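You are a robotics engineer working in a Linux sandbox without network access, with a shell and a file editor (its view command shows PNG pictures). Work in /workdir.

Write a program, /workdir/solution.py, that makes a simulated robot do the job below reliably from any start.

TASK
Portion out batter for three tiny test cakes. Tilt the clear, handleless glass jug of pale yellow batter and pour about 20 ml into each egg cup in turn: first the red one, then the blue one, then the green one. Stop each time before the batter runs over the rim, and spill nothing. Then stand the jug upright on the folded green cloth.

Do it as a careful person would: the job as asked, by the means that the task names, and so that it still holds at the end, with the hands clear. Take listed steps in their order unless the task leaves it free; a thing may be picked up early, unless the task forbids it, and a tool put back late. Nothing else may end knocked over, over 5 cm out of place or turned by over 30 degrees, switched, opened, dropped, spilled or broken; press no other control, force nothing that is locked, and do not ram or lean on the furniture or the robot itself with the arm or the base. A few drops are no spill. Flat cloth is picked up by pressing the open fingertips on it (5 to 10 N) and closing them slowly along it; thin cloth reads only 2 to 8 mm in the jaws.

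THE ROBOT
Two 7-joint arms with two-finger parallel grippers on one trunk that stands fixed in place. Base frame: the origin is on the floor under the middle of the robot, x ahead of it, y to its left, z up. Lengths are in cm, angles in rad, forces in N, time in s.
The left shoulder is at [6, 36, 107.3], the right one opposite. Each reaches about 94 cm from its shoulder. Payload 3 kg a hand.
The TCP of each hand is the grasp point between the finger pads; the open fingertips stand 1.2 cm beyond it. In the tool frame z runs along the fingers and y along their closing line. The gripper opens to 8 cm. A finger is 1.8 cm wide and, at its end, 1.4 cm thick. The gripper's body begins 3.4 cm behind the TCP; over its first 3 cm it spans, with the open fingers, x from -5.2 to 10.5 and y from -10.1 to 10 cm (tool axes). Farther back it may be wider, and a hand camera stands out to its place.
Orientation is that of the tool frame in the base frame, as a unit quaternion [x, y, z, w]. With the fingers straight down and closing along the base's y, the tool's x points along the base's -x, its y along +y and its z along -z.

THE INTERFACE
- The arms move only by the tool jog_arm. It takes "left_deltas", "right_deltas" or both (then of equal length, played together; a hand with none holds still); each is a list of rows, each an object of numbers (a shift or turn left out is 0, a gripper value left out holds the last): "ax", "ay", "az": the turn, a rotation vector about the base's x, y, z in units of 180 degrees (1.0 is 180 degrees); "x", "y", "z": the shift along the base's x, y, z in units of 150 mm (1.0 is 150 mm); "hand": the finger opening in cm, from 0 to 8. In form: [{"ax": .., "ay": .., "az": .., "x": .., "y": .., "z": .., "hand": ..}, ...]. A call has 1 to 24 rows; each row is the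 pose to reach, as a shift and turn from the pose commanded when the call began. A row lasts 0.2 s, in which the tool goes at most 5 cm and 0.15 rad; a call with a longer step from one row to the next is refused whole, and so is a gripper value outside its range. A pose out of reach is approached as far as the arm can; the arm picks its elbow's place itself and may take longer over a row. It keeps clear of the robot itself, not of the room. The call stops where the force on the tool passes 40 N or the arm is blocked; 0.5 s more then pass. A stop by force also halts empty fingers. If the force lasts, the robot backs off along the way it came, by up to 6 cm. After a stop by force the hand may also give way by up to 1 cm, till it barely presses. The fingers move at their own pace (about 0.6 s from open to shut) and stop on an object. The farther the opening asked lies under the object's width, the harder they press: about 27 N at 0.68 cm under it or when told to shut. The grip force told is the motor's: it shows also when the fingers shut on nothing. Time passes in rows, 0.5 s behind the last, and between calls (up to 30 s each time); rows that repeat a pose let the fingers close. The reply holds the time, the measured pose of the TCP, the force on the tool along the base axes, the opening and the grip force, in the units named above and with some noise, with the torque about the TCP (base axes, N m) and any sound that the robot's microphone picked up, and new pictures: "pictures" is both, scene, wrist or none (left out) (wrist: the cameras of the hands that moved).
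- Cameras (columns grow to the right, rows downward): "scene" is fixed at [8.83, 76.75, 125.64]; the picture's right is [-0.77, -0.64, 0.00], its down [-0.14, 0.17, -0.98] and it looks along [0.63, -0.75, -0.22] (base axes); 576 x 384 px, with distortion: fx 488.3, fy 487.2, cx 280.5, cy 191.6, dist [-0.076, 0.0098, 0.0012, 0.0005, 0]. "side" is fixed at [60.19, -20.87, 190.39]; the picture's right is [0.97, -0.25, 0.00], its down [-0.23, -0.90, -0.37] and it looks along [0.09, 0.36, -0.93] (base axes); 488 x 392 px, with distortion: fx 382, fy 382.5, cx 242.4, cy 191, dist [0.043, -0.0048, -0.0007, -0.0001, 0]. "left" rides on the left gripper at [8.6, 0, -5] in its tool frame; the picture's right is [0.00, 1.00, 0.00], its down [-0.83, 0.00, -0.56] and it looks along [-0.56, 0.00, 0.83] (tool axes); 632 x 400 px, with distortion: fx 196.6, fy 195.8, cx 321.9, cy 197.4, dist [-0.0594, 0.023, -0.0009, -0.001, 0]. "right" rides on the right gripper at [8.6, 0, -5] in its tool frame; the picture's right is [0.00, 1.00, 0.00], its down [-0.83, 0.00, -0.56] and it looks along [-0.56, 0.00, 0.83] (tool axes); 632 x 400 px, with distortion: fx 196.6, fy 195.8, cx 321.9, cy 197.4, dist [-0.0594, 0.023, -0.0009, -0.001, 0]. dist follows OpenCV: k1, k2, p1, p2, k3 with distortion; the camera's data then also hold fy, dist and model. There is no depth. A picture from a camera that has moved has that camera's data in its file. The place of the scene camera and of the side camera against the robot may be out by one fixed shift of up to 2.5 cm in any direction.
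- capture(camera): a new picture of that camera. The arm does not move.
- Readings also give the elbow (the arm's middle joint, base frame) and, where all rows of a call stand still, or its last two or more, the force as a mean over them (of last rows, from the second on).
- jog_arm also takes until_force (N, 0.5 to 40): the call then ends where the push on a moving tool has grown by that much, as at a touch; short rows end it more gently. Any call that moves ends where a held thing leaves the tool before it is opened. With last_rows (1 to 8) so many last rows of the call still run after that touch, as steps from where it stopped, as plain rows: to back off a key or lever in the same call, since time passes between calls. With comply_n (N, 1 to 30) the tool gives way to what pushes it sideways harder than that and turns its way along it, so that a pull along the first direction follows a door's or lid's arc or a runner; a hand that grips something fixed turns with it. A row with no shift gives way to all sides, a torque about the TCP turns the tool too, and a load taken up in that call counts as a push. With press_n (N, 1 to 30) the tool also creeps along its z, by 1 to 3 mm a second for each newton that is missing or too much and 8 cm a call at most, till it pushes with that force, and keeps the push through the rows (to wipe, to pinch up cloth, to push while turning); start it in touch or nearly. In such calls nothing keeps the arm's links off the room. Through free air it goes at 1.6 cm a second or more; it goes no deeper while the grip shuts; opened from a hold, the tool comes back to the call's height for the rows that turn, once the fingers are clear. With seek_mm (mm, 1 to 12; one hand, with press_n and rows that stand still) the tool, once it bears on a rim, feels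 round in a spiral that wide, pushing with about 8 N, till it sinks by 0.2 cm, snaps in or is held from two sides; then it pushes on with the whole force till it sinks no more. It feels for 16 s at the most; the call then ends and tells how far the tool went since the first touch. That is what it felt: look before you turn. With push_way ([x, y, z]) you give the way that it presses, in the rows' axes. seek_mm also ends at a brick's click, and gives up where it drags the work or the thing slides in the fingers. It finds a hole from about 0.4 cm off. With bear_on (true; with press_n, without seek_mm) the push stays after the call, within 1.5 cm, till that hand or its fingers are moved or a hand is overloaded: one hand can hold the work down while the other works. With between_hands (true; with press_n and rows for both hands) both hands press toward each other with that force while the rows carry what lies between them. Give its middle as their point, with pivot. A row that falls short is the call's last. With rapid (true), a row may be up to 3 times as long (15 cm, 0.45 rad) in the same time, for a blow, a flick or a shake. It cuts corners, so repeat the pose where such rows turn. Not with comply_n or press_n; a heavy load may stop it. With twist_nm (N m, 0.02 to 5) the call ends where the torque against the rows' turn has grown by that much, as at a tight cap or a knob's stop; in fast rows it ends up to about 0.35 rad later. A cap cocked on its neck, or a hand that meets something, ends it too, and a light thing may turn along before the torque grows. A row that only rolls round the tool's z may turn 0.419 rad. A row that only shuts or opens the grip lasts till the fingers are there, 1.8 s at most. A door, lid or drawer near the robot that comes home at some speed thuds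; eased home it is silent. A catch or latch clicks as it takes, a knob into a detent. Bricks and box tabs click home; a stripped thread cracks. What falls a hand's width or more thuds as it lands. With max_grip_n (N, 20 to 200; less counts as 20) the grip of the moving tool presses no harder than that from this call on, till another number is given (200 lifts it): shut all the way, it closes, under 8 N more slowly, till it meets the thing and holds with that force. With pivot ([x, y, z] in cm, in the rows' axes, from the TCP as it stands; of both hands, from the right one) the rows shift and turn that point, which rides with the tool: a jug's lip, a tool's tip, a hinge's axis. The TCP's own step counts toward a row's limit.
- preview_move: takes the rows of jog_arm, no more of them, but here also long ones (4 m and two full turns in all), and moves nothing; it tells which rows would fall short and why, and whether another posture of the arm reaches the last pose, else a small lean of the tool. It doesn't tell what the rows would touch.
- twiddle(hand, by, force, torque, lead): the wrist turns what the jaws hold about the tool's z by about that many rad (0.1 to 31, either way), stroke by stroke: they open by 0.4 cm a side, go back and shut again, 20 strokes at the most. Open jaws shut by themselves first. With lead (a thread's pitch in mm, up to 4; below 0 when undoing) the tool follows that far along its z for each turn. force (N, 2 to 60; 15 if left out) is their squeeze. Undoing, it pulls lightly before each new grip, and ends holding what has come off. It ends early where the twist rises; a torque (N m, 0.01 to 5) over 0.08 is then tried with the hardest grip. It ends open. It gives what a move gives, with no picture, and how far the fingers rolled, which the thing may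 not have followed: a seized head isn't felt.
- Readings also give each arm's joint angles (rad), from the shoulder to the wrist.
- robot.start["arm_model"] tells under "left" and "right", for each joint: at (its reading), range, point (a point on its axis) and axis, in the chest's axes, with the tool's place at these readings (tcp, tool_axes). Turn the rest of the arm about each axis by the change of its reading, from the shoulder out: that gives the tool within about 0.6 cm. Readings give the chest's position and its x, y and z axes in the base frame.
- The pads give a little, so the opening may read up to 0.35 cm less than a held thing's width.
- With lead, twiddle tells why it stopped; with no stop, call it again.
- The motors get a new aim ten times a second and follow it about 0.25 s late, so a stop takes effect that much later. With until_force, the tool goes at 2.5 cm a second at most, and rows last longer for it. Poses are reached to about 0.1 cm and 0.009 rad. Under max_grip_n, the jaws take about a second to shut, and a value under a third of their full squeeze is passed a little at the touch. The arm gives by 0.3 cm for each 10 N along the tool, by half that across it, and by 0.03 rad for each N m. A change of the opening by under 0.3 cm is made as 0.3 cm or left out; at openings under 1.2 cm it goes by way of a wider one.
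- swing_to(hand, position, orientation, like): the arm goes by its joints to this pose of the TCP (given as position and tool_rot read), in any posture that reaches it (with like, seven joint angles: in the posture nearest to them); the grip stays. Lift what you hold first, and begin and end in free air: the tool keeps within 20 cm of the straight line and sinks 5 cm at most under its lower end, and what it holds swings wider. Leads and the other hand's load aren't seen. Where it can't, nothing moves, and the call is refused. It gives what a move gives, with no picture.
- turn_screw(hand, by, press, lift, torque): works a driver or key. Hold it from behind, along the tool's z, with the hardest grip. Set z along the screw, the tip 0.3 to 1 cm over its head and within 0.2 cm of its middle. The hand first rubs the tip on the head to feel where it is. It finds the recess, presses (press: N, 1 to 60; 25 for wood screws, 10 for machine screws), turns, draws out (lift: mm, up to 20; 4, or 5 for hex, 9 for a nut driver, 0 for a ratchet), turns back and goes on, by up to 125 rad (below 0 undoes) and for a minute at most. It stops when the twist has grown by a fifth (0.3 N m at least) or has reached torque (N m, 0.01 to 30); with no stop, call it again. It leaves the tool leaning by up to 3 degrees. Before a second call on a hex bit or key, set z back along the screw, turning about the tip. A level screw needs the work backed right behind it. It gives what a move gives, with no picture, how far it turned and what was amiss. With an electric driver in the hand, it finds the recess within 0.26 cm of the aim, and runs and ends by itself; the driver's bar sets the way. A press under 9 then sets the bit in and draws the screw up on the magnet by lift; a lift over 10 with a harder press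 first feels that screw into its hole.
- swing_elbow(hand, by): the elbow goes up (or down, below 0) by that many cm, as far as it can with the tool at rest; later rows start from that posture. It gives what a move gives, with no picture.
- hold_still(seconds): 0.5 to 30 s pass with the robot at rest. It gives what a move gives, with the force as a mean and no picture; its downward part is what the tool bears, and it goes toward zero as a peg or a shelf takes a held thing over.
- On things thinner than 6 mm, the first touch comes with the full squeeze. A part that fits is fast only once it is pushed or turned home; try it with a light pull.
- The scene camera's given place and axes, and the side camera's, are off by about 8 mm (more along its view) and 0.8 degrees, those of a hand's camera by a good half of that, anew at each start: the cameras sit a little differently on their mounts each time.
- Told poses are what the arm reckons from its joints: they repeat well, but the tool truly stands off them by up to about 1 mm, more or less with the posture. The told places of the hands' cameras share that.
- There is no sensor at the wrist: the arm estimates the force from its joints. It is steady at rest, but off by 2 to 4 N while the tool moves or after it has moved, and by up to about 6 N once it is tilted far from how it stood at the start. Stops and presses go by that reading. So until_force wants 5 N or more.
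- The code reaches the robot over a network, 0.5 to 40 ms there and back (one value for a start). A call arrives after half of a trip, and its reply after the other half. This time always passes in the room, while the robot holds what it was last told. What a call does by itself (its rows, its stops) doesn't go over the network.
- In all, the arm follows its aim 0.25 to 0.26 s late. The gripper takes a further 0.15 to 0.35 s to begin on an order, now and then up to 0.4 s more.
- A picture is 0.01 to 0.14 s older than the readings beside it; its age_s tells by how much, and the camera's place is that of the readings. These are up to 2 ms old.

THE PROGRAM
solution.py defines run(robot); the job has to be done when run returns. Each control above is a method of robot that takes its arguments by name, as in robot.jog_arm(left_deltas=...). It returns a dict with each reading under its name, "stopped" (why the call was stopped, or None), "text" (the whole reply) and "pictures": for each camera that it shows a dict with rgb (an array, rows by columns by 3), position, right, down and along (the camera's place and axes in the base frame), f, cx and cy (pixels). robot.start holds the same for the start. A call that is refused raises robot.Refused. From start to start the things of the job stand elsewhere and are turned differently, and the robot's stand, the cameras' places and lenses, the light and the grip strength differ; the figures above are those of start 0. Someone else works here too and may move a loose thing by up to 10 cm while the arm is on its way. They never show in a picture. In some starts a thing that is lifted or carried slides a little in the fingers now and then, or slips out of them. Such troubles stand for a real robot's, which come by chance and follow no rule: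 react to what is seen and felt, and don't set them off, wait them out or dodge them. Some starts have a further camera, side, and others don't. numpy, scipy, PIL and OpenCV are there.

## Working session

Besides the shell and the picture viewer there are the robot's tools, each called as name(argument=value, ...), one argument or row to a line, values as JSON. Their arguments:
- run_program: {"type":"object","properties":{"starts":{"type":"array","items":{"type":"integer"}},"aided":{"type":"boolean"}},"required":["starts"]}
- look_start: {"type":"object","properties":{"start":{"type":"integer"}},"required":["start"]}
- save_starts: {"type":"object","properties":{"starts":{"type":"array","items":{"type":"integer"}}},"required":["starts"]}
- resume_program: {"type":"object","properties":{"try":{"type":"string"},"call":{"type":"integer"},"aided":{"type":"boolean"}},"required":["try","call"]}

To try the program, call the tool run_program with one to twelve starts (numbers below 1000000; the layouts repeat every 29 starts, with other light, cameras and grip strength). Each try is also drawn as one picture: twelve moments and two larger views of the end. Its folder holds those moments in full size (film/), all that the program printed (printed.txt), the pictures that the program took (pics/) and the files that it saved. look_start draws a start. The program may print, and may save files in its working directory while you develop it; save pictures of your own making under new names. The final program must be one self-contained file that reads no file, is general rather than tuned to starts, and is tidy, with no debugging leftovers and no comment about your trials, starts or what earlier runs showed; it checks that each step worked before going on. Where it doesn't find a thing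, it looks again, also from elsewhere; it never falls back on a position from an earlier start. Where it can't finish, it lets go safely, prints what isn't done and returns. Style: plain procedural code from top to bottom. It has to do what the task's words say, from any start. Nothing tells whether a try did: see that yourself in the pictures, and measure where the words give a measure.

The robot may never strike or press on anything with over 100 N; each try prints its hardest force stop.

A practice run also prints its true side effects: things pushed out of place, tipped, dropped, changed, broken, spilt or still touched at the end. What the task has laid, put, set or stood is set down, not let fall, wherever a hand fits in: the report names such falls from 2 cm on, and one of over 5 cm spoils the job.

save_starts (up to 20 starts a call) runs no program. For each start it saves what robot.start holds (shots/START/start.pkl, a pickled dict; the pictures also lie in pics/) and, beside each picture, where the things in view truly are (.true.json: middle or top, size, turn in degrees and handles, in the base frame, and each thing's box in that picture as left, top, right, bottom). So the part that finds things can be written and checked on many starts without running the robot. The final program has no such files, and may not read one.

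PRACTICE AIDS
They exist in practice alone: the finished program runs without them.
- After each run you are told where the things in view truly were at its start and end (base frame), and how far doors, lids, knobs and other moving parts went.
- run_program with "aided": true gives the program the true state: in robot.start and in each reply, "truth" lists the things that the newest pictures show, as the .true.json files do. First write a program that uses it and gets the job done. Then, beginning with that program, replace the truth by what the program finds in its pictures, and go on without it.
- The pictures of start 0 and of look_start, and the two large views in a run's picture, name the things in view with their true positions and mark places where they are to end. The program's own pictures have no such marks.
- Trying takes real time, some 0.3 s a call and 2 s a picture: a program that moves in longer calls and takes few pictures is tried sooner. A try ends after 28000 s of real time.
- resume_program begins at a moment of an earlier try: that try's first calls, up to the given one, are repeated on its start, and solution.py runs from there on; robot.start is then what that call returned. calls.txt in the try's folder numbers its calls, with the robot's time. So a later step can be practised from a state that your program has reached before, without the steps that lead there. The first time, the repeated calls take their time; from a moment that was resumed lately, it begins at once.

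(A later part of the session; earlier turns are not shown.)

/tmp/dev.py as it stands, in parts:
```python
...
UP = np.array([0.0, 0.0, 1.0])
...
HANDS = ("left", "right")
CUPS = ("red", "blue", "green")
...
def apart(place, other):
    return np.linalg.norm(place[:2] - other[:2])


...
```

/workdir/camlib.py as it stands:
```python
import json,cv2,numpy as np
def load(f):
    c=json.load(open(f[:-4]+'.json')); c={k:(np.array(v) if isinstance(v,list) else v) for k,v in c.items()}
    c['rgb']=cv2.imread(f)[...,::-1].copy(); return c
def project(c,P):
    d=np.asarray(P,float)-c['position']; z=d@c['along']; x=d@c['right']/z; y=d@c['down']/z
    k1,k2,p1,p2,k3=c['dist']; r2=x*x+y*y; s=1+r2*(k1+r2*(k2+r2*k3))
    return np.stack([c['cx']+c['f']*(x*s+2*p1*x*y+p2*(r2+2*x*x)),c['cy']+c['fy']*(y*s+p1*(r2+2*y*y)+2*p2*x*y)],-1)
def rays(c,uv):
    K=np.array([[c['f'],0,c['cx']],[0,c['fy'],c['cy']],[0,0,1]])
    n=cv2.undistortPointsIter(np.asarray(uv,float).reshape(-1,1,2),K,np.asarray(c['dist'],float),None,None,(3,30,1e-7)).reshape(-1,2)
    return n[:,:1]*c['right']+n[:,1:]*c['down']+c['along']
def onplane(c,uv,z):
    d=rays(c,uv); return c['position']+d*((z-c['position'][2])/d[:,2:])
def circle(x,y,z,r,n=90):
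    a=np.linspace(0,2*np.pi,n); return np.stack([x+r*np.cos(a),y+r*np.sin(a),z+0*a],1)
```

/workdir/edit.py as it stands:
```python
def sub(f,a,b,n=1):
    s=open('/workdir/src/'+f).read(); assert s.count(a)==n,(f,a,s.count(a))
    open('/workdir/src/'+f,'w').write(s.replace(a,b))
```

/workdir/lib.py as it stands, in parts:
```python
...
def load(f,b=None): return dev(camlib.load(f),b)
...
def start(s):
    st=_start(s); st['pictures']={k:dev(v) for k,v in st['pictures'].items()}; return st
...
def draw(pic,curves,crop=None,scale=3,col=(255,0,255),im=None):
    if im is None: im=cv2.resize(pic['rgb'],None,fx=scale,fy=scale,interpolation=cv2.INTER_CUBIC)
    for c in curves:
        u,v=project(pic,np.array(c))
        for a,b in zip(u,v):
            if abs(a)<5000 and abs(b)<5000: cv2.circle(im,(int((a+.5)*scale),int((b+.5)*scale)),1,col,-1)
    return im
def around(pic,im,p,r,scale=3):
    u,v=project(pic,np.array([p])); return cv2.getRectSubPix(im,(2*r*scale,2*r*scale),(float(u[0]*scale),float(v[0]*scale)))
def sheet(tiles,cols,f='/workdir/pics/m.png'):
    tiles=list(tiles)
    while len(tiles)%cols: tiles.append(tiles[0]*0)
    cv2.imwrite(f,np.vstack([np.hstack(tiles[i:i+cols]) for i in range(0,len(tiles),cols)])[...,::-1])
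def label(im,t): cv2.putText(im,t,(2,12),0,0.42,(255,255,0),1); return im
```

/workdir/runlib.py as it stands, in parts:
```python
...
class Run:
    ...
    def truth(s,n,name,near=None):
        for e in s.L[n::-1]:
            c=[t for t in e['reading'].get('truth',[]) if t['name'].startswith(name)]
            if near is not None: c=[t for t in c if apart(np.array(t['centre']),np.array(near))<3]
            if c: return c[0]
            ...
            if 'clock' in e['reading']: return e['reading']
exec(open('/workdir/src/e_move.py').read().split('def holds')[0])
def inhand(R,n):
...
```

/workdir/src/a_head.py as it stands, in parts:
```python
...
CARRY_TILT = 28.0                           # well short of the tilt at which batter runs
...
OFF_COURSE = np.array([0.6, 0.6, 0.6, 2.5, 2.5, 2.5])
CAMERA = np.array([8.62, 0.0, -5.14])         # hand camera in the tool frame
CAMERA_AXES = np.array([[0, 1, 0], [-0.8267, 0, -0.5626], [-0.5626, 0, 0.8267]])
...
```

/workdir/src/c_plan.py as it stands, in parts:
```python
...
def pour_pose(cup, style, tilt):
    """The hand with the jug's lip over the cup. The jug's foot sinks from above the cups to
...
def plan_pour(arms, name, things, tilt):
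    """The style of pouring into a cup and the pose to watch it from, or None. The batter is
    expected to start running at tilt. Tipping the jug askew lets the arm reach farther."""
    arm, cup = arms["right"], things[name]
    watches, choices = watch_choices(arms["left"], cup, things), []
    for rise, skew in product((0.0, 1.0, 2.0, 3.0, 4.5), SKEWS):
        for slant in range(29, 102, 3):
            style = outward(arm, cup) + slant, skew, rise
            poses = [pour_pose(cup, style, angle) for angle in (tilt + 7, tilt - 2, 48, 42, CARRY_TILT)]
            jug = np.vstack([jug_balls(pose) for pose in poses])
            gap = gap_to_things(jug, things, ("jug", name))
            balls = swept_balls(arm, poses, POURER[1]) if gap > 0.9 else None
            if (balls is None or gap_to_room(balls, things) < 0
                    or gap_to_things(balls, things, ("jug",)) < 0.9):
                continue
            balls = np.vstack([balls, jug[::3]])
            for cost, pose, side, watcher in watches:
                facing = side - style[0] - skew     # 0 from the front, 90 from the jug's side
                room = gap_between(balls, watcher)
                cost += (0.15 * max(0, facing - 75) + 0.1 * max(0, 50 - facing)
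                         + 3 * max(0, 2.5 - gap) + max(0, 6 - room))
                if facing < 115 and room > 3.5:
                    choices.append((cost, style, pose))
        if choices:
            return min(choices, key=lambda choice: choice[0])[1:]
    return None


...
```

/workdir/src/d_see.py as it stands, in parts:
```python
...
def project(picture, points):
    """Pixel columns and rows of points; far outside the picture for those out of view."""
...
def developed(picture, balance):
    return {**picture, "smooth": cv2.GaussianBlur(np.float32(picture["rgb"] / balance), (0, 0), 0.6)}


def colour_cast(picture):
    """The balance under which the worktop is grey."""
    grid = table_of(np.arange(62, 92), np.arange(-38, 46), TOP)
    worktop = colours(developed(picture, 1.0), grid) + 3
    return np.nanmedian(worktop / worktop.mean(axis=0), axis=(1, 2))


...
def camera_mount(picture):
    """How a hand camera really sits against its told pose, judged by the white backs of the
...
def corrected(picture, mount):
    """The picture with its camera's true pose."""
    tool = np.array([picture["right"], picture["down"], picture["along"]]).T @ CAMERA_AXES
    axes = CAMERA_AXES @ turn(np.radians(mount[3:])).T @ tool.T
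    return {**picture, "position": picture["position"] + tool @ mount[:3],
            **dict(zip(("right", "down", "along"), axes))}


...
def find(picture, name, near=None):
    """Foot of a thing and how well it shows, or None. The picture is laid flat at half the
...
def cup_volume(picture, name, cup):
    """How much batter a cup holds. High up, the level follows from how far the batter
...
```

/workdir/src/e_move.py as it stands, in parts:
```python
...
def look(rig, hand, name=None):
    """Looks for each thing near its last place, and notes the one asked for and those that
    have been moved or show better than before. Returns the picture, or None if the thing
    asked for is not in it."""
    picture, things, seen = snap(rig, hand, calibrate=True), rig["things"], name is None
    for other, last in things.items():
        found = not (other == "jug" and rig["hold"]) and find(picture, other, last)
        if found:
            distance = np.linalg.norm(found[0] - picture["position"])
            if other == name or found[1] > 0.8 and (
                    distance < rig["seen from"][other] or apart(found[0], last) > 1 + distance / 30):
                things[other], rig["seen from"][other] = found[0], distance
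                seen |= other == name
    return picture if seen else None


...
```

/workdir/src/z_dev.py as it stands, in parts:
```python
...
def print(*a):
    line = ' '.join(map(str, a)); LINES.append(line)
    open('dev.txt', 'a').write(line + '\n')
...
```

save_starts(
  starts=[320,321,322,323,324,325,326,327,328,329,330,331,332,333,334,335,336,337,338,339],
)

```text
shots/320: start.pkl, pics/000_scene.true.json, pics/000_right.true.json, pics/000_left.true.json, pics/000_side.true.json
shots/321: start.pkl, pics/000_scene.true.json, pics/000_right.true.json, pics/000_left.true.json, pics/000_side.true.json
shots/322: start.pkl, pics/000_scene.true.json, pics/000_right.true.json, pics/000_left.true.json, pics/000_side.true.json
shots/323: start.pkl, pics/000_scene.true.json, pics/000_right.true.json, pics/000_left.true.json, pics/000_side.true.json
shots/324: start.pkl, pics/000_scene.true.json, pics/000_right.true.json, pics/000_left.true.json, pics/000_side.true.json
shots/325: start.pkl, pics/000_scene.true.json, pics/000_right.true.json, pics/000_left.true.json, pics/000_side.true.json
shots/326: start.pkl, pics/000_scene.true.json, pics/000_right.true.json, pics/000_left.true.json, pics/000_side.true.json
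shots/327: start.pkl, pics/000_scene.true.json, pics/000_right.true.json, pics/000_left.true.json, pics/000_side.true.json
shots/328: start.pkl, pics/000_scene.true.json, pics/000_right.true.json, pics/000_left.true.json, pics/000_side.true.json
shots/329: start.pkl, pics/000_scene.true.json, pics/000_right.true.json, pics/000_left.true.json, pics/000_side.true.json
shots/330: start.pkl, pics/000_scene.true.json, pics/000_right.true.json, pics/000_left.true.json, pics/000_side.true.json
shots/331: start.pkl, pics/000_scene.true.json, pics/000_right.true.json, pics/000_left.true.json, pics/000_side.true.json
shots/332: start.pkl, pics/000_scene.true.json, pics/000_right.true.json, pics/000_left.true.json, pics/000_side.true.json
shots/333: start.pkl, pics/000_scene.true.json, pics/000_right.true.json, pics/000_left.true.json, pics/000_side.true.json
shots/334: start.pkl, pics/000_scene.true.json, pics/000_right.true.json, pics/000_left.true.json, pics/000_side.true.json
shots/335: start.pkl, pics/000_scene.true.json, pics/000_right.true.json, pics/000_left.true.json, pics/000_side.true.json
shots/336: start.pkl, pics/000_scene.true.json, pics/000_right.true.json, pics/000_left.true.json, pics/000_side.true.json
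shots/337: start.pkl, pics/000_scene.true.json, pics/000_right.true.json, pics/000_left.true.json, pics/000_side.true.json
shots/338: start.pkl, pics/000_scene.true.json, pics/000_right.true.json, pics/000_left.true.json, pics/000_side.true.json
shots/339: start.pkl, pics/000_scene.true.json, pics/000_right.true.json, pics/000_left.true.json, pics/000_side.true.json
```

save_starts(
  starts=[340,341,342,343,344,345,346,347,348,349,350,351,352,353,354,355,356,357,358,359],
)

```text
shots/340: start.pkl, pics/000_scene.true.json, pics/000_right.true.json, pics/000_left.true.json, pics/000_side.true.json
shots/341: start.pkl, pics/000_scene.true.json, pics/000_right.true.json, pics/000_left.true.json, pics/000_side.true.json
shots/342: start.pkl, pics/000_scene.true.json, pics/000_right.true.json, pics/000_left.true.json, pics/000_side.true.json
shots/343: start.pkl, pics/000_scene.true.json, pics/000_right.true.json, pics/000_left.true.json, pics/000_side.true.json
shots/344: start.pkl, pics/000_scene.true.json, pics/000_right.true.json, pics/000_left.true.json, pics/000_side.true.json
shots/345: start.pkl, pics/000_scene.true.json, pics/000_right.true.json, pics/000_left.true.json, pics/000_side.true.json
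shots/346: start.pkl, pics/000_scene.true.json, pics/000_right.true.json, pics/000_left.true.json, pics/000_side.true.json
shots/347: start.pkl, pics/000_scene.true.json, pics/000_right.true.json, pics/000_left.true.json, pics/000_side.true.json
shots/348: start.pkl, pics/000_scene.true.json, pics/000_right.true.json, pics/000_left.true.json, pics/000_side.true.json
shots/349: start.pkl, pics/000_scene.true.json, pics/000_right.true.json, pics/000_left.true.json, pics/000_side.true.json
shots/350: start.pkl, pics/000_scene.true.json, pics/000_right.true.json, pics/000_left.true.json, pics/000_side.true.json
shots/351: start.pkl, pics/000_scene.true.json, pics/000_right.true.json, pics/000_left.true.json, pics/000_side.true.json
shots/352: start.pkl, pics/000_scene.true.json, pics/000_right.true.json, pics/000_left.true.json, pics/000_side.true.json
shots/353: start.pkl, pics/000_scene.true.json, pics/000_right.true.json, pics/000_left.true.json, pics/000_side.true.json
shots/354: start.pkl, pics/000_scene.true.json, pics/000_right.true.json, pics/000_left.true.json, pics/000_side.true.json
shots/355: start.pkl, pics/000_scene.true.json, pics/000_right.true.json, pics/000_left.true.json, pics/000_side.true.json
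shots/356: start.pkl, pics/000_scene.true.json, pics/000_right.true.json, pics/000_left.true.json, pics/000_side.true.json
shots/357: start.pkl, pics/000_scene.true.json, pics/000_right.true.json, pics/000_left.true.json, pics/000_side.true.json
shots/358: start.pkl, pics/000_scene.true.json, pics/000_right.true.json, pics/000_left.true.json, pics/000_side.true.json
shots/359: start.pkl, pics/000_scene.true.json, pics/000_right.true.json, pics/000_left.true.json, pics/000_side.true.json
```

```bash
cd /workdir && cat truthlib.py; ls shots/300 shots/300/pics
```

```text
import json,glob,pickle,numpy as np
def truth(s):
    T={}
    for f in glob.glob(f'shots/{s}/pics/*.true.json'):
        for t in json.load(open(f))['things']:
            T[(t['name'],tuple(t['centre']))]=t
    cups=[np.array([*t['centre'][:2],91.]) for k,t in T.items() if k[0]=='egg cup']
    th=dict(zip(('red','blue','green'),cups))
    for k,t in T.items():
        if k[0].startswith('jug'): th['jug']=np.array([*t['centre'][:2],91.])
        if k[0].startswith('folded'): th['cloth']=np.array([*t['centre'][:2],91.])
    return th
def start(s): return pickle.load(open(f'shots/{s}/start.pkl','rb'))
shots/300:
pics
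start.pkl

shots/300/pics:
000_left.json
000_left.png
000_left.true.json
000_right.json
000_right.png
000_right.true.json
000_scene.json
000_scene.png
000_scene.true.json
000_side.json
000_side.png
000_side.true.json
```

```bash
cd /workdir && cat > t32.py <<'EOF'
from lib import *
from multiprocessing import Pool
import sys
def one(s):
    st=start(s); th=truth(s); out=[]; worst=0
    for name in (*CUPS,'jug','cloth'):
        fs=[]
        for h in HANDS:
            p=st['pictures'][h]; f=find(p,name)
            if f: fs.append((f[1]-np.linalg.norm(f[0]-p['position'])/150,f[1],apart(f[0],th[name]),h[0],f[0]))
        if not fs: out.append(f'{name} MISSING'); continue
        b=max(fs,key=lambda f:f[0]); worst=max(worst,b[2])
        if b[2]>2 or b[1]<0.62: out.append(f'{name} best {b[3]} share {b[1]:.2f} err {b[2]:.1f}')
        for f in fs:
            if f is not b and f[2]>3.5: out.append(f'({name} other {f[3]} share {f[1]:.2f} err {f[2]:.1f} at {f[4][:2]})')
    return s,worst,out
if __name__=='__main__':
    with Pool(2) as P: res=P.map(one,range(300,360))
    for s,w,o in res:
        if o: print(s,s%29,o)
    print(np.sort([r[1] for r in res]))
EOF
time python3 t32.py
```

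```text
314 24 ['(cloth other r share 0.53 err 3.9 at [71.89 36.34])']
327 8 ['(cloth other r share 0.93 err 3.6 at [64.05 31.22])']
357 9 ['jug best l share 0.96 err 2.2']
[0.31 0.49 0.52 0.55 0.55 0.56 0.57 0.61 0.61 0.61 0.62 0.65 0.66 0.67 0.68 0.68 0.68 0.7  0.7  0.72 0.76 0.76 0.77 0.77 0.8  0.82 0.88 0.92 0.93 0.94 0.95 0.97 1.   1.03 1.03 1.04 1.05 1.06 1.09
 1.09 1.1  1.1  1.1  1.12 1.12 1.12 1.13 1.16 1.16 1.18 1.19 1.22 1.24 1.24 1.5  1.55 1.59 1.81 1.85 2.25]
real	0m17.180s
user	0m30.718s
sys	0m0.454s
```

```bash
cd /workdir && python3 - <<'EOF'
from edit import sub
sub('a_head.py','CAMERA = np.array([8.62, 0.0, -5.14])         # hand','CAMERA = np.array([8.62, 0.0, -5.14])       # hand')
sub('c_plan.py','''            poses = [pour_pose(cup, style, angle) for angle in (tilt + 7, tilt - 2, 48, 42, CARRY_TILT)]
''','''            poses = [pour_pose(cup, style, angle)
                     for angle in (tilt + 7, tilt - 2, 48, 42, CARRY_TILT)]
''')
sub('d_see.py','''    return {**picture, "smooth": cv2.GaussianBlur(np.float32(picture["rgb"] / balance), (0, 0), 0.6)}
''','''    smooth = cv2.GaussianBlur(np.float32(picture["rgb"] / balance), (0, 0), 0.6)
    return {**picture, "smooth": smooth}
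''')
sub('e_move.py','''            if other == name or found[1] > 0.8 and (
                    distance < rig["seen from"][other] or apart(found[0], last) > 1 + distance / 30):
''','''            moved = apart(found[0], last) > 1 + distance / 30
            if other == name or found[1] > 0.8 and (moved or distance < rig["seen from"][other]):
''')
EOF
./build.sh; awk 'length>100{print FILENAME": "FNR": "length}' solution.py; python3 -m pyflakes solution.py 2>&1 | head; grep -n "truth\|open(" solution.py
```

```text
1035 solution.py
python3.13: No module named pyflakes
```

run_program(
  starts=[1001,1002,1003,1004,1005,1006],
)

```text
start 1001: the program ran to its end; ended at 218 s after 253 calls; force stops 0; side effects: none; picture: runs/022_start1001/film.png
truly, at the start (base frame, cm): jug of waffle batter middle [68.3, 6.3, 97.0], turned -144.0 degrees; egg cup middle [64.2, -5.5, 93.1], turned 141.0 degrees; egg cup middle [75.9, -21.1, 93.1], turned 28.0 degrees; egg cup middle [71.7, -29.8, 93.1], turned -66.0 degrees; folded cleaning cloth middle [74.6, 26.3, 91.8], turned 149.0 degrees; hob power key middle [64.4, -53.0, 91.6], slid to -0.0 (shut 0.0, open 0.2); hob minus key middle [64.4, -57.0, 91.6], slid to -0.0 (shut 0.0, open 0.2)
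truly, at the end (base frame, cm): jug of waffle batter middle [74.2, 26.7, 98.6], turned -176.0 degrees; egg cup middle [64.2, -5.5, 93.1], turned 141.0 degrees; egg cup middle [75.9, -21.1, 93.1], turned 28.0 degrees; egg cup middle [71.7, -29.8, 93.1], turned -66.0 degrees; folded cleaning cloth middle [74.6, 26.3, 91.8], turned 149.0 degrees; hob power key middle [64.4, -53.0, 91.6], slid to -0.0 (shut 0.0, open 0.2); hob minus key middle [64.4, -57.0, 91.6], slid to -0.0 (shut 0.0, open 0.2); air fryer timer dial middle [83.3, 59.5, 112.9], turned to 0.0 degrees (shut 0.0, open 270.0); hob plus key middle [64.4, -61.0, 91.6], slid to -0.0 (shut 0.0, open 0.2); hob one zone key middle [64.4, -67.0, 91.6], slid to -0.0 (shut 0.0, open 0.2); air fryer temperature dial middle [83.3, 68.5, 112.9], turned to 0.0 degrees (shut 0.0, open 270.0); hob two zone key middle [64.4, -71.0, 91.6], slid to -0.0 (shut 0.0, open 0.2)
truly, parts that move: hob power key slides from 0 (shut) to 2 (open) mm: -0 at the start, -0 to -0 on the way, -0 at the end; hob minus key slides from 0 (shut) to 2 (open) mm: -0 at the start, -0 to -0 on the way, -0 at the end; air fryer timer dial turns from 0 (shut) to 270 (open) degrees: 0 at the start, 0 to 0 on the way, 0 at the end; air fryer temperature dial turns from 0 (shut) to 270 (open) degrees: 0 at the start, 0 to 0 on the way, 0 at the end; hob plus key slides from 0 (shut) to 2 (open) mm: -0 at the start, -0 to -0 on the way, -0 at the end; hob one zone key slides from 0 (shut) to 2 (open) mm: -0 at the start, -0 to -0 on the way, -0 at the end; hob two zone key slides from 0 (shut) to 2 (open) mm: -0 at the start, -0 to -0 on the way, -0 at the end; top tableware drawer slides from 0 (shut) to 450 (open) mm: 0 at the start, 0 to 0 on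 the way, 0 at the end
The red cup holds about 18 ml.
The blue cup holds about 17 ml.
The green cup holds about 18 ml.
The jug stands on the cloth.

start 1002: the program ran to its end; ended at 279 s after 307 calls; force stops 0; side effects: none; picture: runs/022_start1002/film.png
truly, at the start (base frame, cm): jug of waffle batter middle [73.2, 6.4, 97.0], turned 19.0 degrees; egg cup middle [62.8, -4.1, 93.1], turned -155.0 degrees; egg cup middle [75.5, -21.4, 93.1], turned 79.0 degrees; egg cup middle [65.4, -24.4, 93.1], turned -82.0 degrees; folded cleaning cloth middle [74.8, 47.4, 91.8], turned -154.0 degrees; hob power key middle [64.4, -48.0, 91.6], slid to -0.0 (shut 0.0, open 0.2)
truly, at the end (base frame, cm): jug of waffle batter middle [74.7, 46.7, 98.6], turned 53.0 degrees; egg cup middle [62.8, -4.1, 93.1], turned -155.0 degrees; egg cup middle [75.5, -21.4, 93.1], turned 79.0 degrees; egg cup middle [65.4, -24.4, 93.1], turned -82.0 degrees; folded cleaning cloth middle [74.8, 47.4, 91.8], turned -154.0 degrees; hob power key middle [64.4, -48.0, 91.6], slid to -0.0 (shut 0.0, open 0.2); hob minus key middle [64.4, -52.0, 91.6], slid to -0.0 (shut 0.0, open 0.2); hob plus key middle [64.4, -56.0, 91.6], slid to -0.0 (shut 0.0, open 0.2); air fryer timer dial middle [83.3, 64.5, 112.9], turned to 0.0 degrees (shut 0.0, open 270.0)
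truly, parts that move: hob power key slides from 0 (shut) to 2 (open) mm: -0 at the start, -0 to -0 on the way, -0 at the end; air fryer timer dial turns from 0 (shut) to 270 (open) degrees: 0 at the start, 0 to 0 on the way, 0 at the end; hob minus key slides from 0 (shut) to 2 (open) mm: -0 at the start, -0 to -0 on the way, -0 at the end; hob plus key slides from 0 (shut) to 2 (open) mm: -0 at the start, -0 to -0 on the way, -0 at the end; hob one zone key slides from 0 (shut) to 2 (open) mm: -0 at the start, -0 to -0 on the way, -0 at the end; hob two zone key slides from 0 (shut) to 2 (open) mm: -0 at the start, -0 to -0 on the way, -0 at the end; hob three zone key slides from 0 (shut) to 2 (open) mm: -0 at the start, -0 to -0 on the way, -0 at the end; top tableware drawer slides from 0 (shut) to 450 (open) mm: 0 at the start, 0 to 0 on the way, 0 at the end
The red cup holds about 18 ml.
The blue cup holds about 18 ml.
The green cup holds about 18 ml.
The jug stands on the cloth.

start 1003: the program ran to its end; ended at 225 s after 253 calls; force stops 0; side effects: none; picture: runs/022_start1003/film.png
truly, at the start (base frame, cm): jug of waffle batter middle [71.0, 0.6, 97.0], turned -17.0 degrees; egg cup middle [62.1, -11.7, 93.1], turned -131.0 degrees; egg cup middle [78.4, -24.6, 93.1], turned 142.0 degrees; egg cup middle [62.5, -28.2, 93.1], turned -170.0 degrees; folded cleaning cloth middle [65.5, 26.1, 91.8], turned 68.0 degrees; hob power key middle [64.4, -53.0, 91.6], slid to -0.0 (shut 0.0, open 0.2)
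truly, at the end (base frame, cm): jug of waffle batter middle [64.9, 26.6, 98.6], turned -12.0 degrees; egg cup middle [62.1, -11.7, 93.1], turned -131.0 degrees; egg cup middle [78.4, -24.6, 93.1], turned 142.0 degrees; egg cup middle [62.5, -28.2, 93.1], turned -170.0 degrees; folded cleaning cloth middle [65.5, 26.1, 91.8], turned 68.0 degrees; hob power key middle [64.4, -53.0, 91.6], slid to -0.0 (shut 0.0, open 0.2); hob minus key middle [64.4, -57.0, 91.6], slid to -0.0 (shut 0.0, open 0.2); air fryer timer dial middle [83.3, 59.5, 112.9], turned to 0.0 degrees (shut 0.0, open 270.0); hob plus key middle [64.4, -61.0, 91.6], slid to -0.0 (shut 0.0, open 0.2); hob one zone key middle [64.4, -67.0, 91.6], slid to -0.0 (shut 0.0, open 0.2); air fryer temperature dial middle [83.3, 68.5, 112.9], turned to 0.0 degrees (shut 0.0, open 270.0); hob two zone key middle [64.4, -71.0, 91.6], slid to -0.0 (shut 0.0, open 0.2)
truly, parts that move: hob power key slides from 0 (shut) to 2 (open) mm: -0 at the start, -0 to -0 on the way, -0 at the end; air fryer timer dial turns from 0 (shut) to 270 (open) degrees: 0 at the start, 0 to 0 on the way, 0 at the end; air fryer temperature dial turns from 0 (shut) to 270 (open) degrees: 0 at the start, 0 to 0 on the way, 0 at the end; hob minus key slides from 0 (shut) to 2 (open) mm: -0 at the start, -0 to -0 on the way, -0 at the end; hob plus key slides from 0 (shut) to 2 (open) mm: -0 at the start, -0 to -0 on the way, -0 at the end; hob one zone key slides from 0 (shut) to 2 (open) mm: -0 at the start, -0 to -0 on the way, -0 at the end; hob two zone key slides from 0 (shut) to 2 (open) mm: -0 at the start, -0 to -0 on the way, -0 at the end; top tableware drawer slides from 0 (shut) to 450 (open) mm: 0 at the start, 0 to 0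 on the way, 0 at the end
The red cup holds about 18 ml.
The blue cup holds about 17 ml.
The green cup holds about 18 ml.
The jug stands on the cloth.

start 1004: the program ran to its end; ended at 221 s after 250 calls; force stops 0; side effects: none; picture: runs/022_start1004/film.png
truly, at the start (base frame, cm): jug of waffle batter middle [70.2, 13.7, 97.0], turned 120.0 degrees; egg cup middle [64.0, -0.7, 93.1], turned 149.0 degrees; egg cup middle [81.9, -17.5, 93.1], turned -166.0 degrees; egg cup middle [65.0, -24.0, 93.1], turned -74.0 degrees; folded cleaning cloth middle [85.7, 9.6, 91.8], turned 177.0 degrees; hob power key middle [64.4, -48.0, 91.6], slid to -0.0 (shut 0.0, open 0.2); hob minus key middle [64.4, -52.0, 91.6], slid to -0.0 (shut 0.0, open 0.2); hob plus key middle [64.4, -56.0, 91.6], slid to -0.0 (shut 0.0, open 0.2)
truly, at the end (base frame, cm): jug of waffle batter middle [85.5, 9.9, 98.6], turned 92.0 degrees; egg cup middle [64.0, -0.7, 93.1], turned 149.0 degrees; egg cup middle [81.9, -17.5, 93.1], turned -166.0 degrees; egg cup middle [65.0, -24.0, 93.1], turned -74.0 degrees; folded cleaning cloth middle [85.7, 9.6, 91.8], turned 177.0 degrees; hob power key middle [64.4, -48.0, 91.6], slid to -0.0 (shut 0.0, open 0.2); hob minus key middle [64.4, -52.0, 91.6], slid to -0.0 (shut 0.0, open 0.2); hob plus key middle [64.4, -56.0, 91.6], slid to -0.0 (shut 0.0, open 0.2); air fryer timer dial middle [83.3, 64.5, 112.9], turned to 0.0 degrees (shut 0.0, open 270.0)
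truly, parts that move: hob power key slides from 0 (shut) to 2 (open) mm: -0 at the start, -0 to -0 on the way, -0 at the end; hob minus key slides from 0 (shut) to 2 (open) mm: -0 at the start, -0 to -0 on the way, -0 at the end; hob plus key slides from 0 (shut) to 2 (open) mm: -0 at the start, -0 to -0 on the way, -0 at the end; air fryer timer dial turns from 0 (shut) to 270 (open) degrees: 0 at the start, 0 to 0 on the way, 0 at the end; hob one zone key slides from 0 (shut) to 2 (open) mm: -0 at the start, -0 to -0 on the way, -0 at the end; hob two zone key slides from 0 (shut) to 2 (open) mm: -0 at the start, -0 to -0 on the way, -0 at the end; hob three zone key slides from 0 (shut) to 2 (open) mm: -0 at the start, -0 to -0 on the way, -0 at the end; top tableware drawer slides from 0 (shut) to 450 (open) mm: 0 at the start, 0 to 0 on the way, 0 at the end
The red cup holds about 18 ml.
The blue cup holds about 17 ml.
The green cup holds about 18 ml.
The jug stands on the cloth.

start 1005: the program ran to its end; ended at 314 s after 328 calls; force stops 0; side effects: none; picture: runs/022_start1005/film.png
truly, at the start (base frame, cm): jug of waffle batter middle [74.6, 6.3, 97.0], turned -67.0 degrees; egg cup middle [68.4, -10.6, 93.1], turned 137.0 degrees; egg cup middle [82.1, -22.3, 93.1], turned -164.0 degrees; egg cup middle [66.1, -28.1, 93.1], turned -106.0 degrees; folded cleaning cloth middle [81.8, 29.7, 91.8], turned 172.0 degrees; air fryer timer dial middle [83.3, 54.5, 112.9], turned to 0.0 degrees (shut 0.0, open 270.0); pepper jar middle [95.5, 26.5, 96.5], turned -70.0 degrees; hob power key middle [64.4, -58.0, 91.6], slid to -0.0 (shut 0.0, open 0.2); marjoram jar middle [96.5, 32.0, 96.5], turned -70.0 degrees; paprika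 jar middle [95.0, 37.5, 96.5], turned -70.0 degrees
truly, at the end (base frame, cm): jug of waffle batter middle [81.1, 29.0, 98.6], turned -25.0 degrees; egg cup middle [62.6, -3.4, 93.1], turned 129.0 degrees; egg cup middle [82.1, -22.3, 93.1], turned -164.0 degrees; egg cup middle [66.1, -28.1, 93.1], turned -106.0 degrees; folded cleaning cloth middle [81.8, 29.7, 91.8], turned 172.0 degrees; air fryer timer dial middle [83.3, 54.5, 112.9], turned to 0.0 degrees (shut 0.0, open 270.0); air fryer temperature dial middle [83.3, 63.5, 112.9], turned to 0.0 degrees (shut 0.0, open 270.0)
truly, parts that move: air fryer timer dial turns from 0 (shut) to 270 (open) degrees: 0 at the start, 0 to 0 on the way, 0 at the end; hob power key slides from 0 (shut) to 2 (open) mm: -0 at the start, -0 to -0 on the way, -0 at the end; air fryer temperature dial turns from 0 (shut) to 270 (open) degrees: 0 at the start, 0 to 0 on the way, 0 at the end; hob minus key slides from 0 (shut) to 2 (open) mm: -0 at the start, -0 to -0 on the way, -0 at the end; hob plus key slides from 0 (shut) to 2 (open) mm: -0 at the start, -0 to -0 on the way, -0 at the end; hob one zone key slides from 0 (shut) to 2 (open) mm: -0 at the start, -0 to -0 on the way, -0 at the end; top tableware drawer slides from 0 (shut) to 450 (open) mm: 0 at the start, 0 to 0 on the way, 0 at the end; middle tableware drawer slides from 0 (shut) to 450 (open) mm: 0 at the start, 0 to 0 on the way, 0 at the end
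The red cup holds about 19 ml.
The blue cup holds about 18 ml.
The green cup holds about 18 ml.
The jug stands on the cloth.

start 1006: the program ran to its end; ended at 315 s after 344 calls; force stops 0; side effects: none; picture: runs/022_start1006/film.png
truly, at the start (base frame, cm): jug of waffle batter middle [63.9, 16.0, 97.0], turned -60.0 degrees; egg cup middle [64.1, -8.1, 93.1], turned -144.0 degrees; egg cup middle [83.9, -12.0, 93.1], turned 17.0 degrees; egg cup middle [70.4, -20.3, 93.1], turned 140.0 degrees; folded cleaning cloth middle [77.0, 42.0, 91.8], turned 149.0 degrees; air fryer timer dial middle [83.3, 64.5, 112.9], turned to 0.0 degrees (shut 0.0, open 270.0); pepper jar middle [95.5, 36.5, 96.5], turned -70.0 degrees; hob power key middle [64.4, -48.0, 91.6], slid to -0.0 (shut 0.0, open 0.2)
truly, at the end (base frame, cm): jug of waffle batter middle [76.2, 41.1, 98.6], turned -58.0 degrees; egg cup middle [64.1, -8.1, 93.1], turned -144.0 degrees; egg cup middle [83.9, -12.0, 93.1], turned 17.0 degrees; egg cup middle [70.4, -20.3, 93.1], turned 140.0 degrees; folded cleaning cloth middle [77.0, 42.0, 91.8], turned 149.0 degrees; hob power key middle [64.4, -48.0, 91.6], slid to -0.0 (shut 0.0, open 0.2); hob minus key middle [64.4, -52.0, 91.6], slid to -0.0 (shut 0.0, open 0.2); hob plus key middle [64.4, -56.0, 91.6], slid to -0.0 (shut 0.0, open 0.2); air fryer timer dial middle [83.3, 64.5, 112.9], turned to 0.0 degrees (shut 0.0, open 270.0); hob three zone key middle [64.4, -70.0, 91.6], slid to -0.0 (shut 0.0, open 0.2)
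truly, parts that move: air fryer timer dial turns from 0 (shut) to 270 (open) degrees: 0 at the start, 0 to 0 on the way, 0 at the end; hob power key slides from 0 (shut) to 2 (open) mm: -0 at the start, -0 to -0 on the way, -0 at the end; hob minus key slides from 0 (shut) to 2 (open) mm: -0 at the start, -0 to -0 on the way, -0 at the end; hob plus key slides from 0 (shut) to 2 (open) mm: -0 at the start, -0 to -0 on the way, -0 at the end; hob one zone key slides from 0 (shut) to 2 (open) mm: -0 at the start, -0 to -0 on the way, -0 at the end; hob two zone key slides from 0 (shut) to 2 (open) mm: -0 at the start, -0 to -0 on the way, -0 at the end; hob three zone key slides from 0 (shut) to 2 (open) mm: -0 at the start, -0 to -0 on the way, -0 at the end; top tableware drawer slides from 0 (shut) to 450 (open) mm: 0 at the start, 0 to 0 on the way, 0 at the end
The red cup holds about 18 ml.
The blue cup holds about 18 ml.
The green cup holds about 19 ml.
The jug stands on the cloth.
```

```bash
cd /workdir && sed -n 1,40p runs/022_start1005/calls.txt | cut -c1-170; ls runs/022_start1005/pics | head -20; ls runs/022_start1005/film; cat camlib.py
```

```text
1 0.1 s capture
2 0.5 s capture
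3 3.4 s swing_to
4 6.0 s swing_to
5 9.2 s jog_arm
6 9.3 s capture
7 10.5 s jog_arm
8 16.4 s jog_arm
9 16.4 s capture
10 17.6 s jog_arm
11 19.3 s jog_arm
12 21.1 s jog_arm
13 23.0 s jog_arm
14 23.0 s capture
15 26.2 s jog_arm
16 26.2 s capture
17 29.9 s jog_arm
18 33.0 s jog_arm
19 38.4 s jog_arm
20 38.4 s capture
21 38.8 s capture
22 42.8 s jog_arm
23 42.8 s capture
24 43.8 s jog_arm
25 45.8 s hold_still
26 48.0 s jog_arm
27 48.0 s capture
28 48.3 s capture
29 53.1 s jog_arm
30 54.4 s jog_arm
31 57.7 s jog_arm
32 63.8 s jog_arm
33 63.9 s capture
34 64.2 s capture
35 66.5 s jog_arm
36 66.6 s capture
37 68.8 s jog_arm
38 68.8 s capture
39 69.6 s jog_arm
40 69.6 s capture
000_left.json
000_left.png
000_right.json
000_right.png
000_scene.json
000_scene.png
000_side.json
000_side.png
001_left.json
001_left.png
002_right.json
002_right.png
007_right.json
007_right.png
011_right.json
011_right.png
017_right.json
017_right.png
019_right.json
019_right.png
00_0s.png
01_23s.png
02_44s.png
03_75s.png
04_92s.png
05_109s.png
06_132s.png
07_158s.png
08_187s.png
09_236s.png
10_282s.png
11_314s.png
import json,cv2,numpy as np
def load(f):
    c=json.load(open(f[:-4]+'.json')); c={k:(np.array(v) if isinstance(v,list) else v) for k,v in c.items()}
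    c['rgb']=cv2.imread(f)[...,::-1].copy(); return c
def project(c,P):
    d=np.asarray(P,float)-c['position']; z=d@c['along']; x=d@c['right']/z; y=d@c['down']/z
    k1,k2,p1,p2,k3=c['dist']; r2=x*x+y*y; s=1+r2*(k1+r2*(k2+r2*k3))
    return np.stack([c['cx']+c['f']*(x*s+2*p1*x*y+p2*(r2+2*x*x)),c['cy']+c['fy']*(y*s+p1*(r2+2*y*y)+2*p2*x*y)],-1)
def rays(c,uv):
    K=np.array([[c['f'],0,c['cx']],[0,c['fy'],c['cy']],[0,0,1]])
    n=cv2.undistortPointsIter(np.asarray(uv,float).reshape(-1,1,2),K,np.asarray(c['dist'],float),None,None,(3,30,1e-7)).reshape(-1,2)
    return n[:,:1]*c['right']+n[:,1:]*c['down']+c['along']
def onplane(c,uv,z):
    d=rays(c,uv); return c['position']+d*((z-c['position'][2])/d[:,2:])
def circle(x,y,z,r,n=90):
    a=np.linspace(0,2*np.pi,n); return np.stack([x+r*np.cos(a),y+r*np.sin(a),z+0*a],1)
```

View /workdir/runs/022_start1005/film.png

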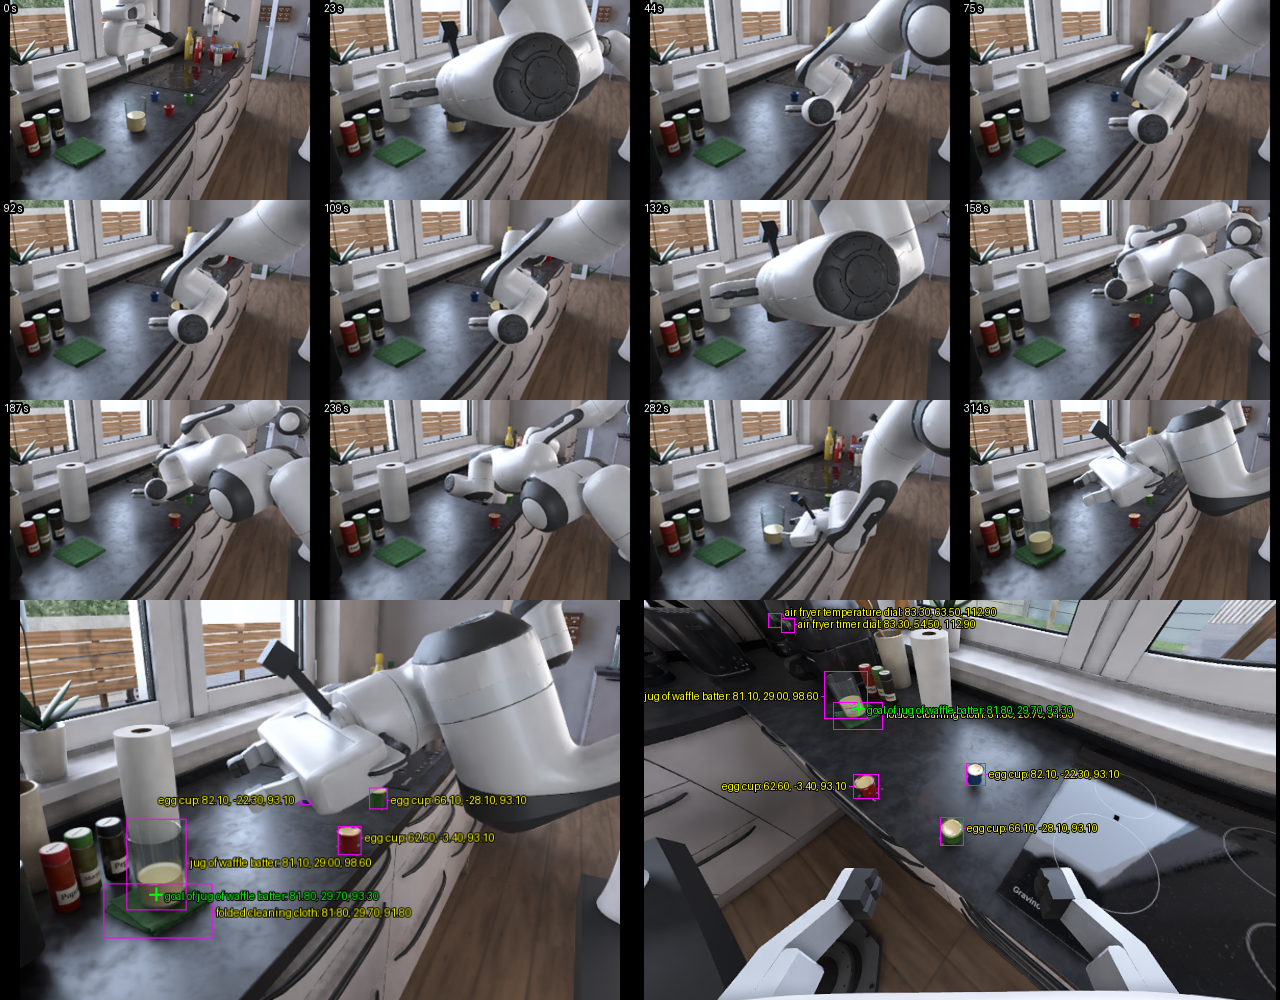

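```bash
cd /workdir && python3 - <<'EOF'
import glob,cv2,numpy as np
fs=sorted(glob.glob('runs/022_start1005/pics/*_left.png'))[2:6]; print(fs)
ims=[cv2.imread(f) for f in fs]
cv2.imwrite('pics/m.png',np.vstack([np.hstack(ims[:2]),np.hstack(ims[2:])]))
EOF
cat > final_check.py <<'EOF'
# the last watching picture of each cup in unaided runs
from lib import *
import sys,glob
tiles=[]
for d in sorted(glob.glob(f'runs/{sys.argv[1]}_start*')):
    fs=sorted(glob.glob(d+'/pics/*_left.png'),key=lambda f:int(f.split('/')[-1].split('_')[0]))
    b=colour_cast(camlib.load(fs[0])); groups=[]
    for f in fs:
        p=np.array(json.load(open(f[:-4]+'.json'))['position'])
        if groups and np.linalg.norm(p-groups[-1][0])<0.5: groups[-1][1].append(f)
        else: groups.append((p,[f]))
    groups=[g for g in groups if len(g[1])>10]
    if len(groups)!=3: print(d,'groups',[len(g[1]) for g in groups])
    for name,(p,g) in zip(CUPS,groups[-3:]):
        pic=load(g[-1],b); mount=camera_mount(pic)[0]; pic=corrected(pic,mount)
        cup=find(pic,name)
        if cup is None: print(d,name,'not found'); tiles.append(cv2.resize(pic['rgb'],(204,204))); continue
        v=cup_volume(pic,name,cup[0])
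        tiles.append(label(around(pic,draw(pic,[],scale=2),cup[0]+UP*2,51,2),f'{d[-4:]} {name} {v:.1f}'))
sheet(tiles,6,'/workdir/pics/m2.png')
EOF
python3 final_check.py 022
```

```text
['runs/022_start1005/pics/025_left.png', 'runs/022_start1005/pics/028_left.png', 'runs/022_start1005/pics/033_left.png', 'runs/022_start1005/pics/041_left.png']
runs/022_start1003 green not found
runs/022_start1004 red not found
```

View /workdir/pics/m.png

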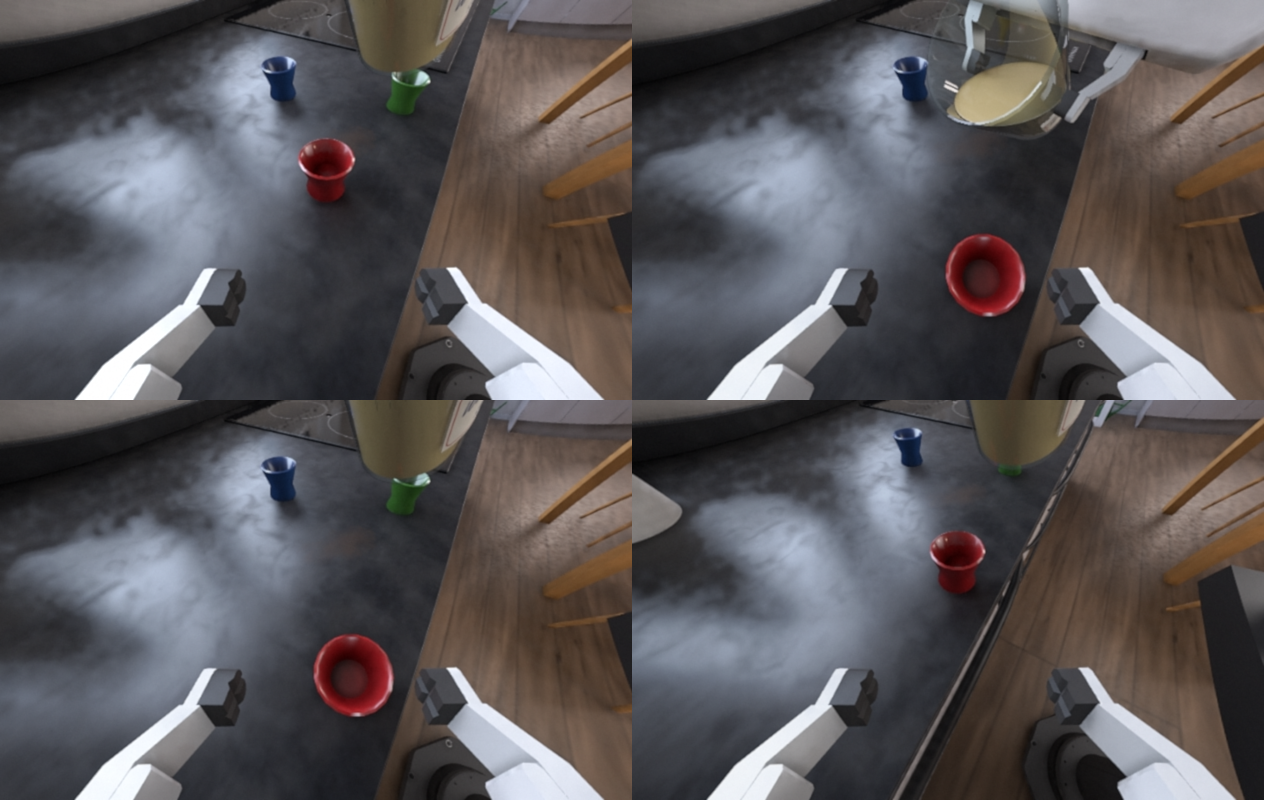

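View /workdir/pics/m2.png

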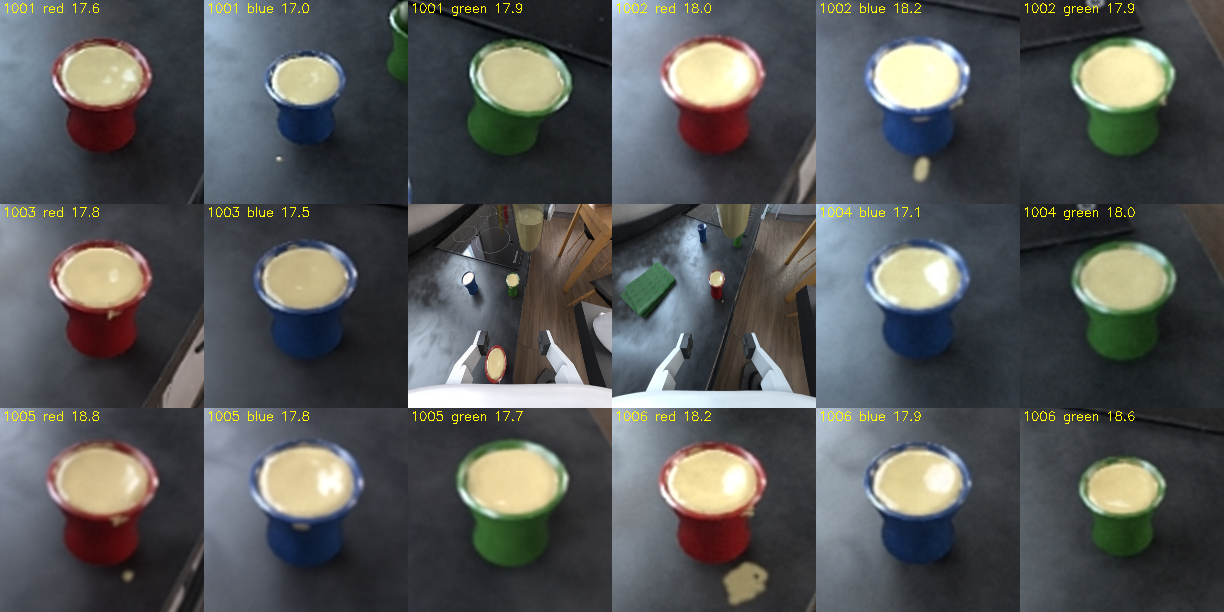

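```bash
cd /workdir && cat > seq.py <<'EOF'
from lib import *
import sys,glob
def groups_of(d):
    fs=sorted(glob.glob(d+'/pics/*_left.png'),key=lambda f:int(f.split('/')[-1].split('_')[0]))
    b=colour_cast(camlib.load(fs[0])); groups=[]
    for f in fs:
        p=np.array(json.load(open(f[:-4]+'.json'))['position'])
        if groups and np.linalg.norm(p-groups[-1][0])<0.5: groups[-1][1].append(f)
        else: groups.append((p,[f]))
    return b,dict(zip(CUPS,[g[1] for g in groups if len(g[1])>10][-3:]))
if __name__=='__main__':
  tiles=[]
  for arg in sys.argv[1:]:
    run,name,a,z=arg.split(':'); b,G=groups_of('runs/'+run); g=G[name]
    pic=load(g[0],b); mount=camera_mount(pic)[0]; cup=find(corrected(pic,mount),name)[0]
    print(arg,len(g),[round(float(cup_volume(corrected(load(f,b),mount),name,cup)),1) for f in g])
    for i in np.linspace(int(a),min(int(z),len(g)-1),14).round().astype(int):
        p=corrected(load(g[i],b),mount); u,v=project(p,np.array([cup+UP*4]))
        im=cv2.getRectSubPix(p['rgb'],(90,160),(float(u[0]),float(v[0])))
        tiles.append(label(cv2.resize(im,None,fx=2,fy=2,interpolation=cv2.INTER_CUBIC),f'{i} {cup_volume(p,name,cup):.1f}'))
  sheet(tiles,7)
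EOF
python3 seq.py 022_start1006:red:14:99 022_start1002:blue:4:99
```

```text
022_start1006:red:14:99 42 [0.0, 0.0, 0.0, 0.0, 0.0, 0.0, 0.0, 0.0, 0.0, 0.0, 0.0, 0.0, 0.0, 0.0, 0.0, 0.0, 1.9, 2.5, 3.3, 3.6, 4.7, 5.1, 6.5, 6.7, 7.2, 7.8, 8.6, 9.1, 10.4, 10.7, 11.0, 12.4, 12.9, 13.9, 14.9, 15.0, 15.5, 15.8, 16.4, 16.6, 17.2, 18.2]
022_start1002:blue:4:99 43 [0.0, 0.0, 0.0, 0.0, 0.0, 0.0, 0.0, 0.0, 0.0, 0.0, 0.0, 0.0, 0.0, 0.0, 0.0, 0.0, 1.4, 1.7, 2.7, 3.2, 3.6, 4.2, 4.7, 5.1, 5.6, 6.5, 7.0, 8.0, 8.5, 8.9, 9.9, 10.9, 11.9, 12.4, 13.1, 14.5, 14.9, 15.5, 16.3, 16.3, 16.6, 17.1, 18.1]
```

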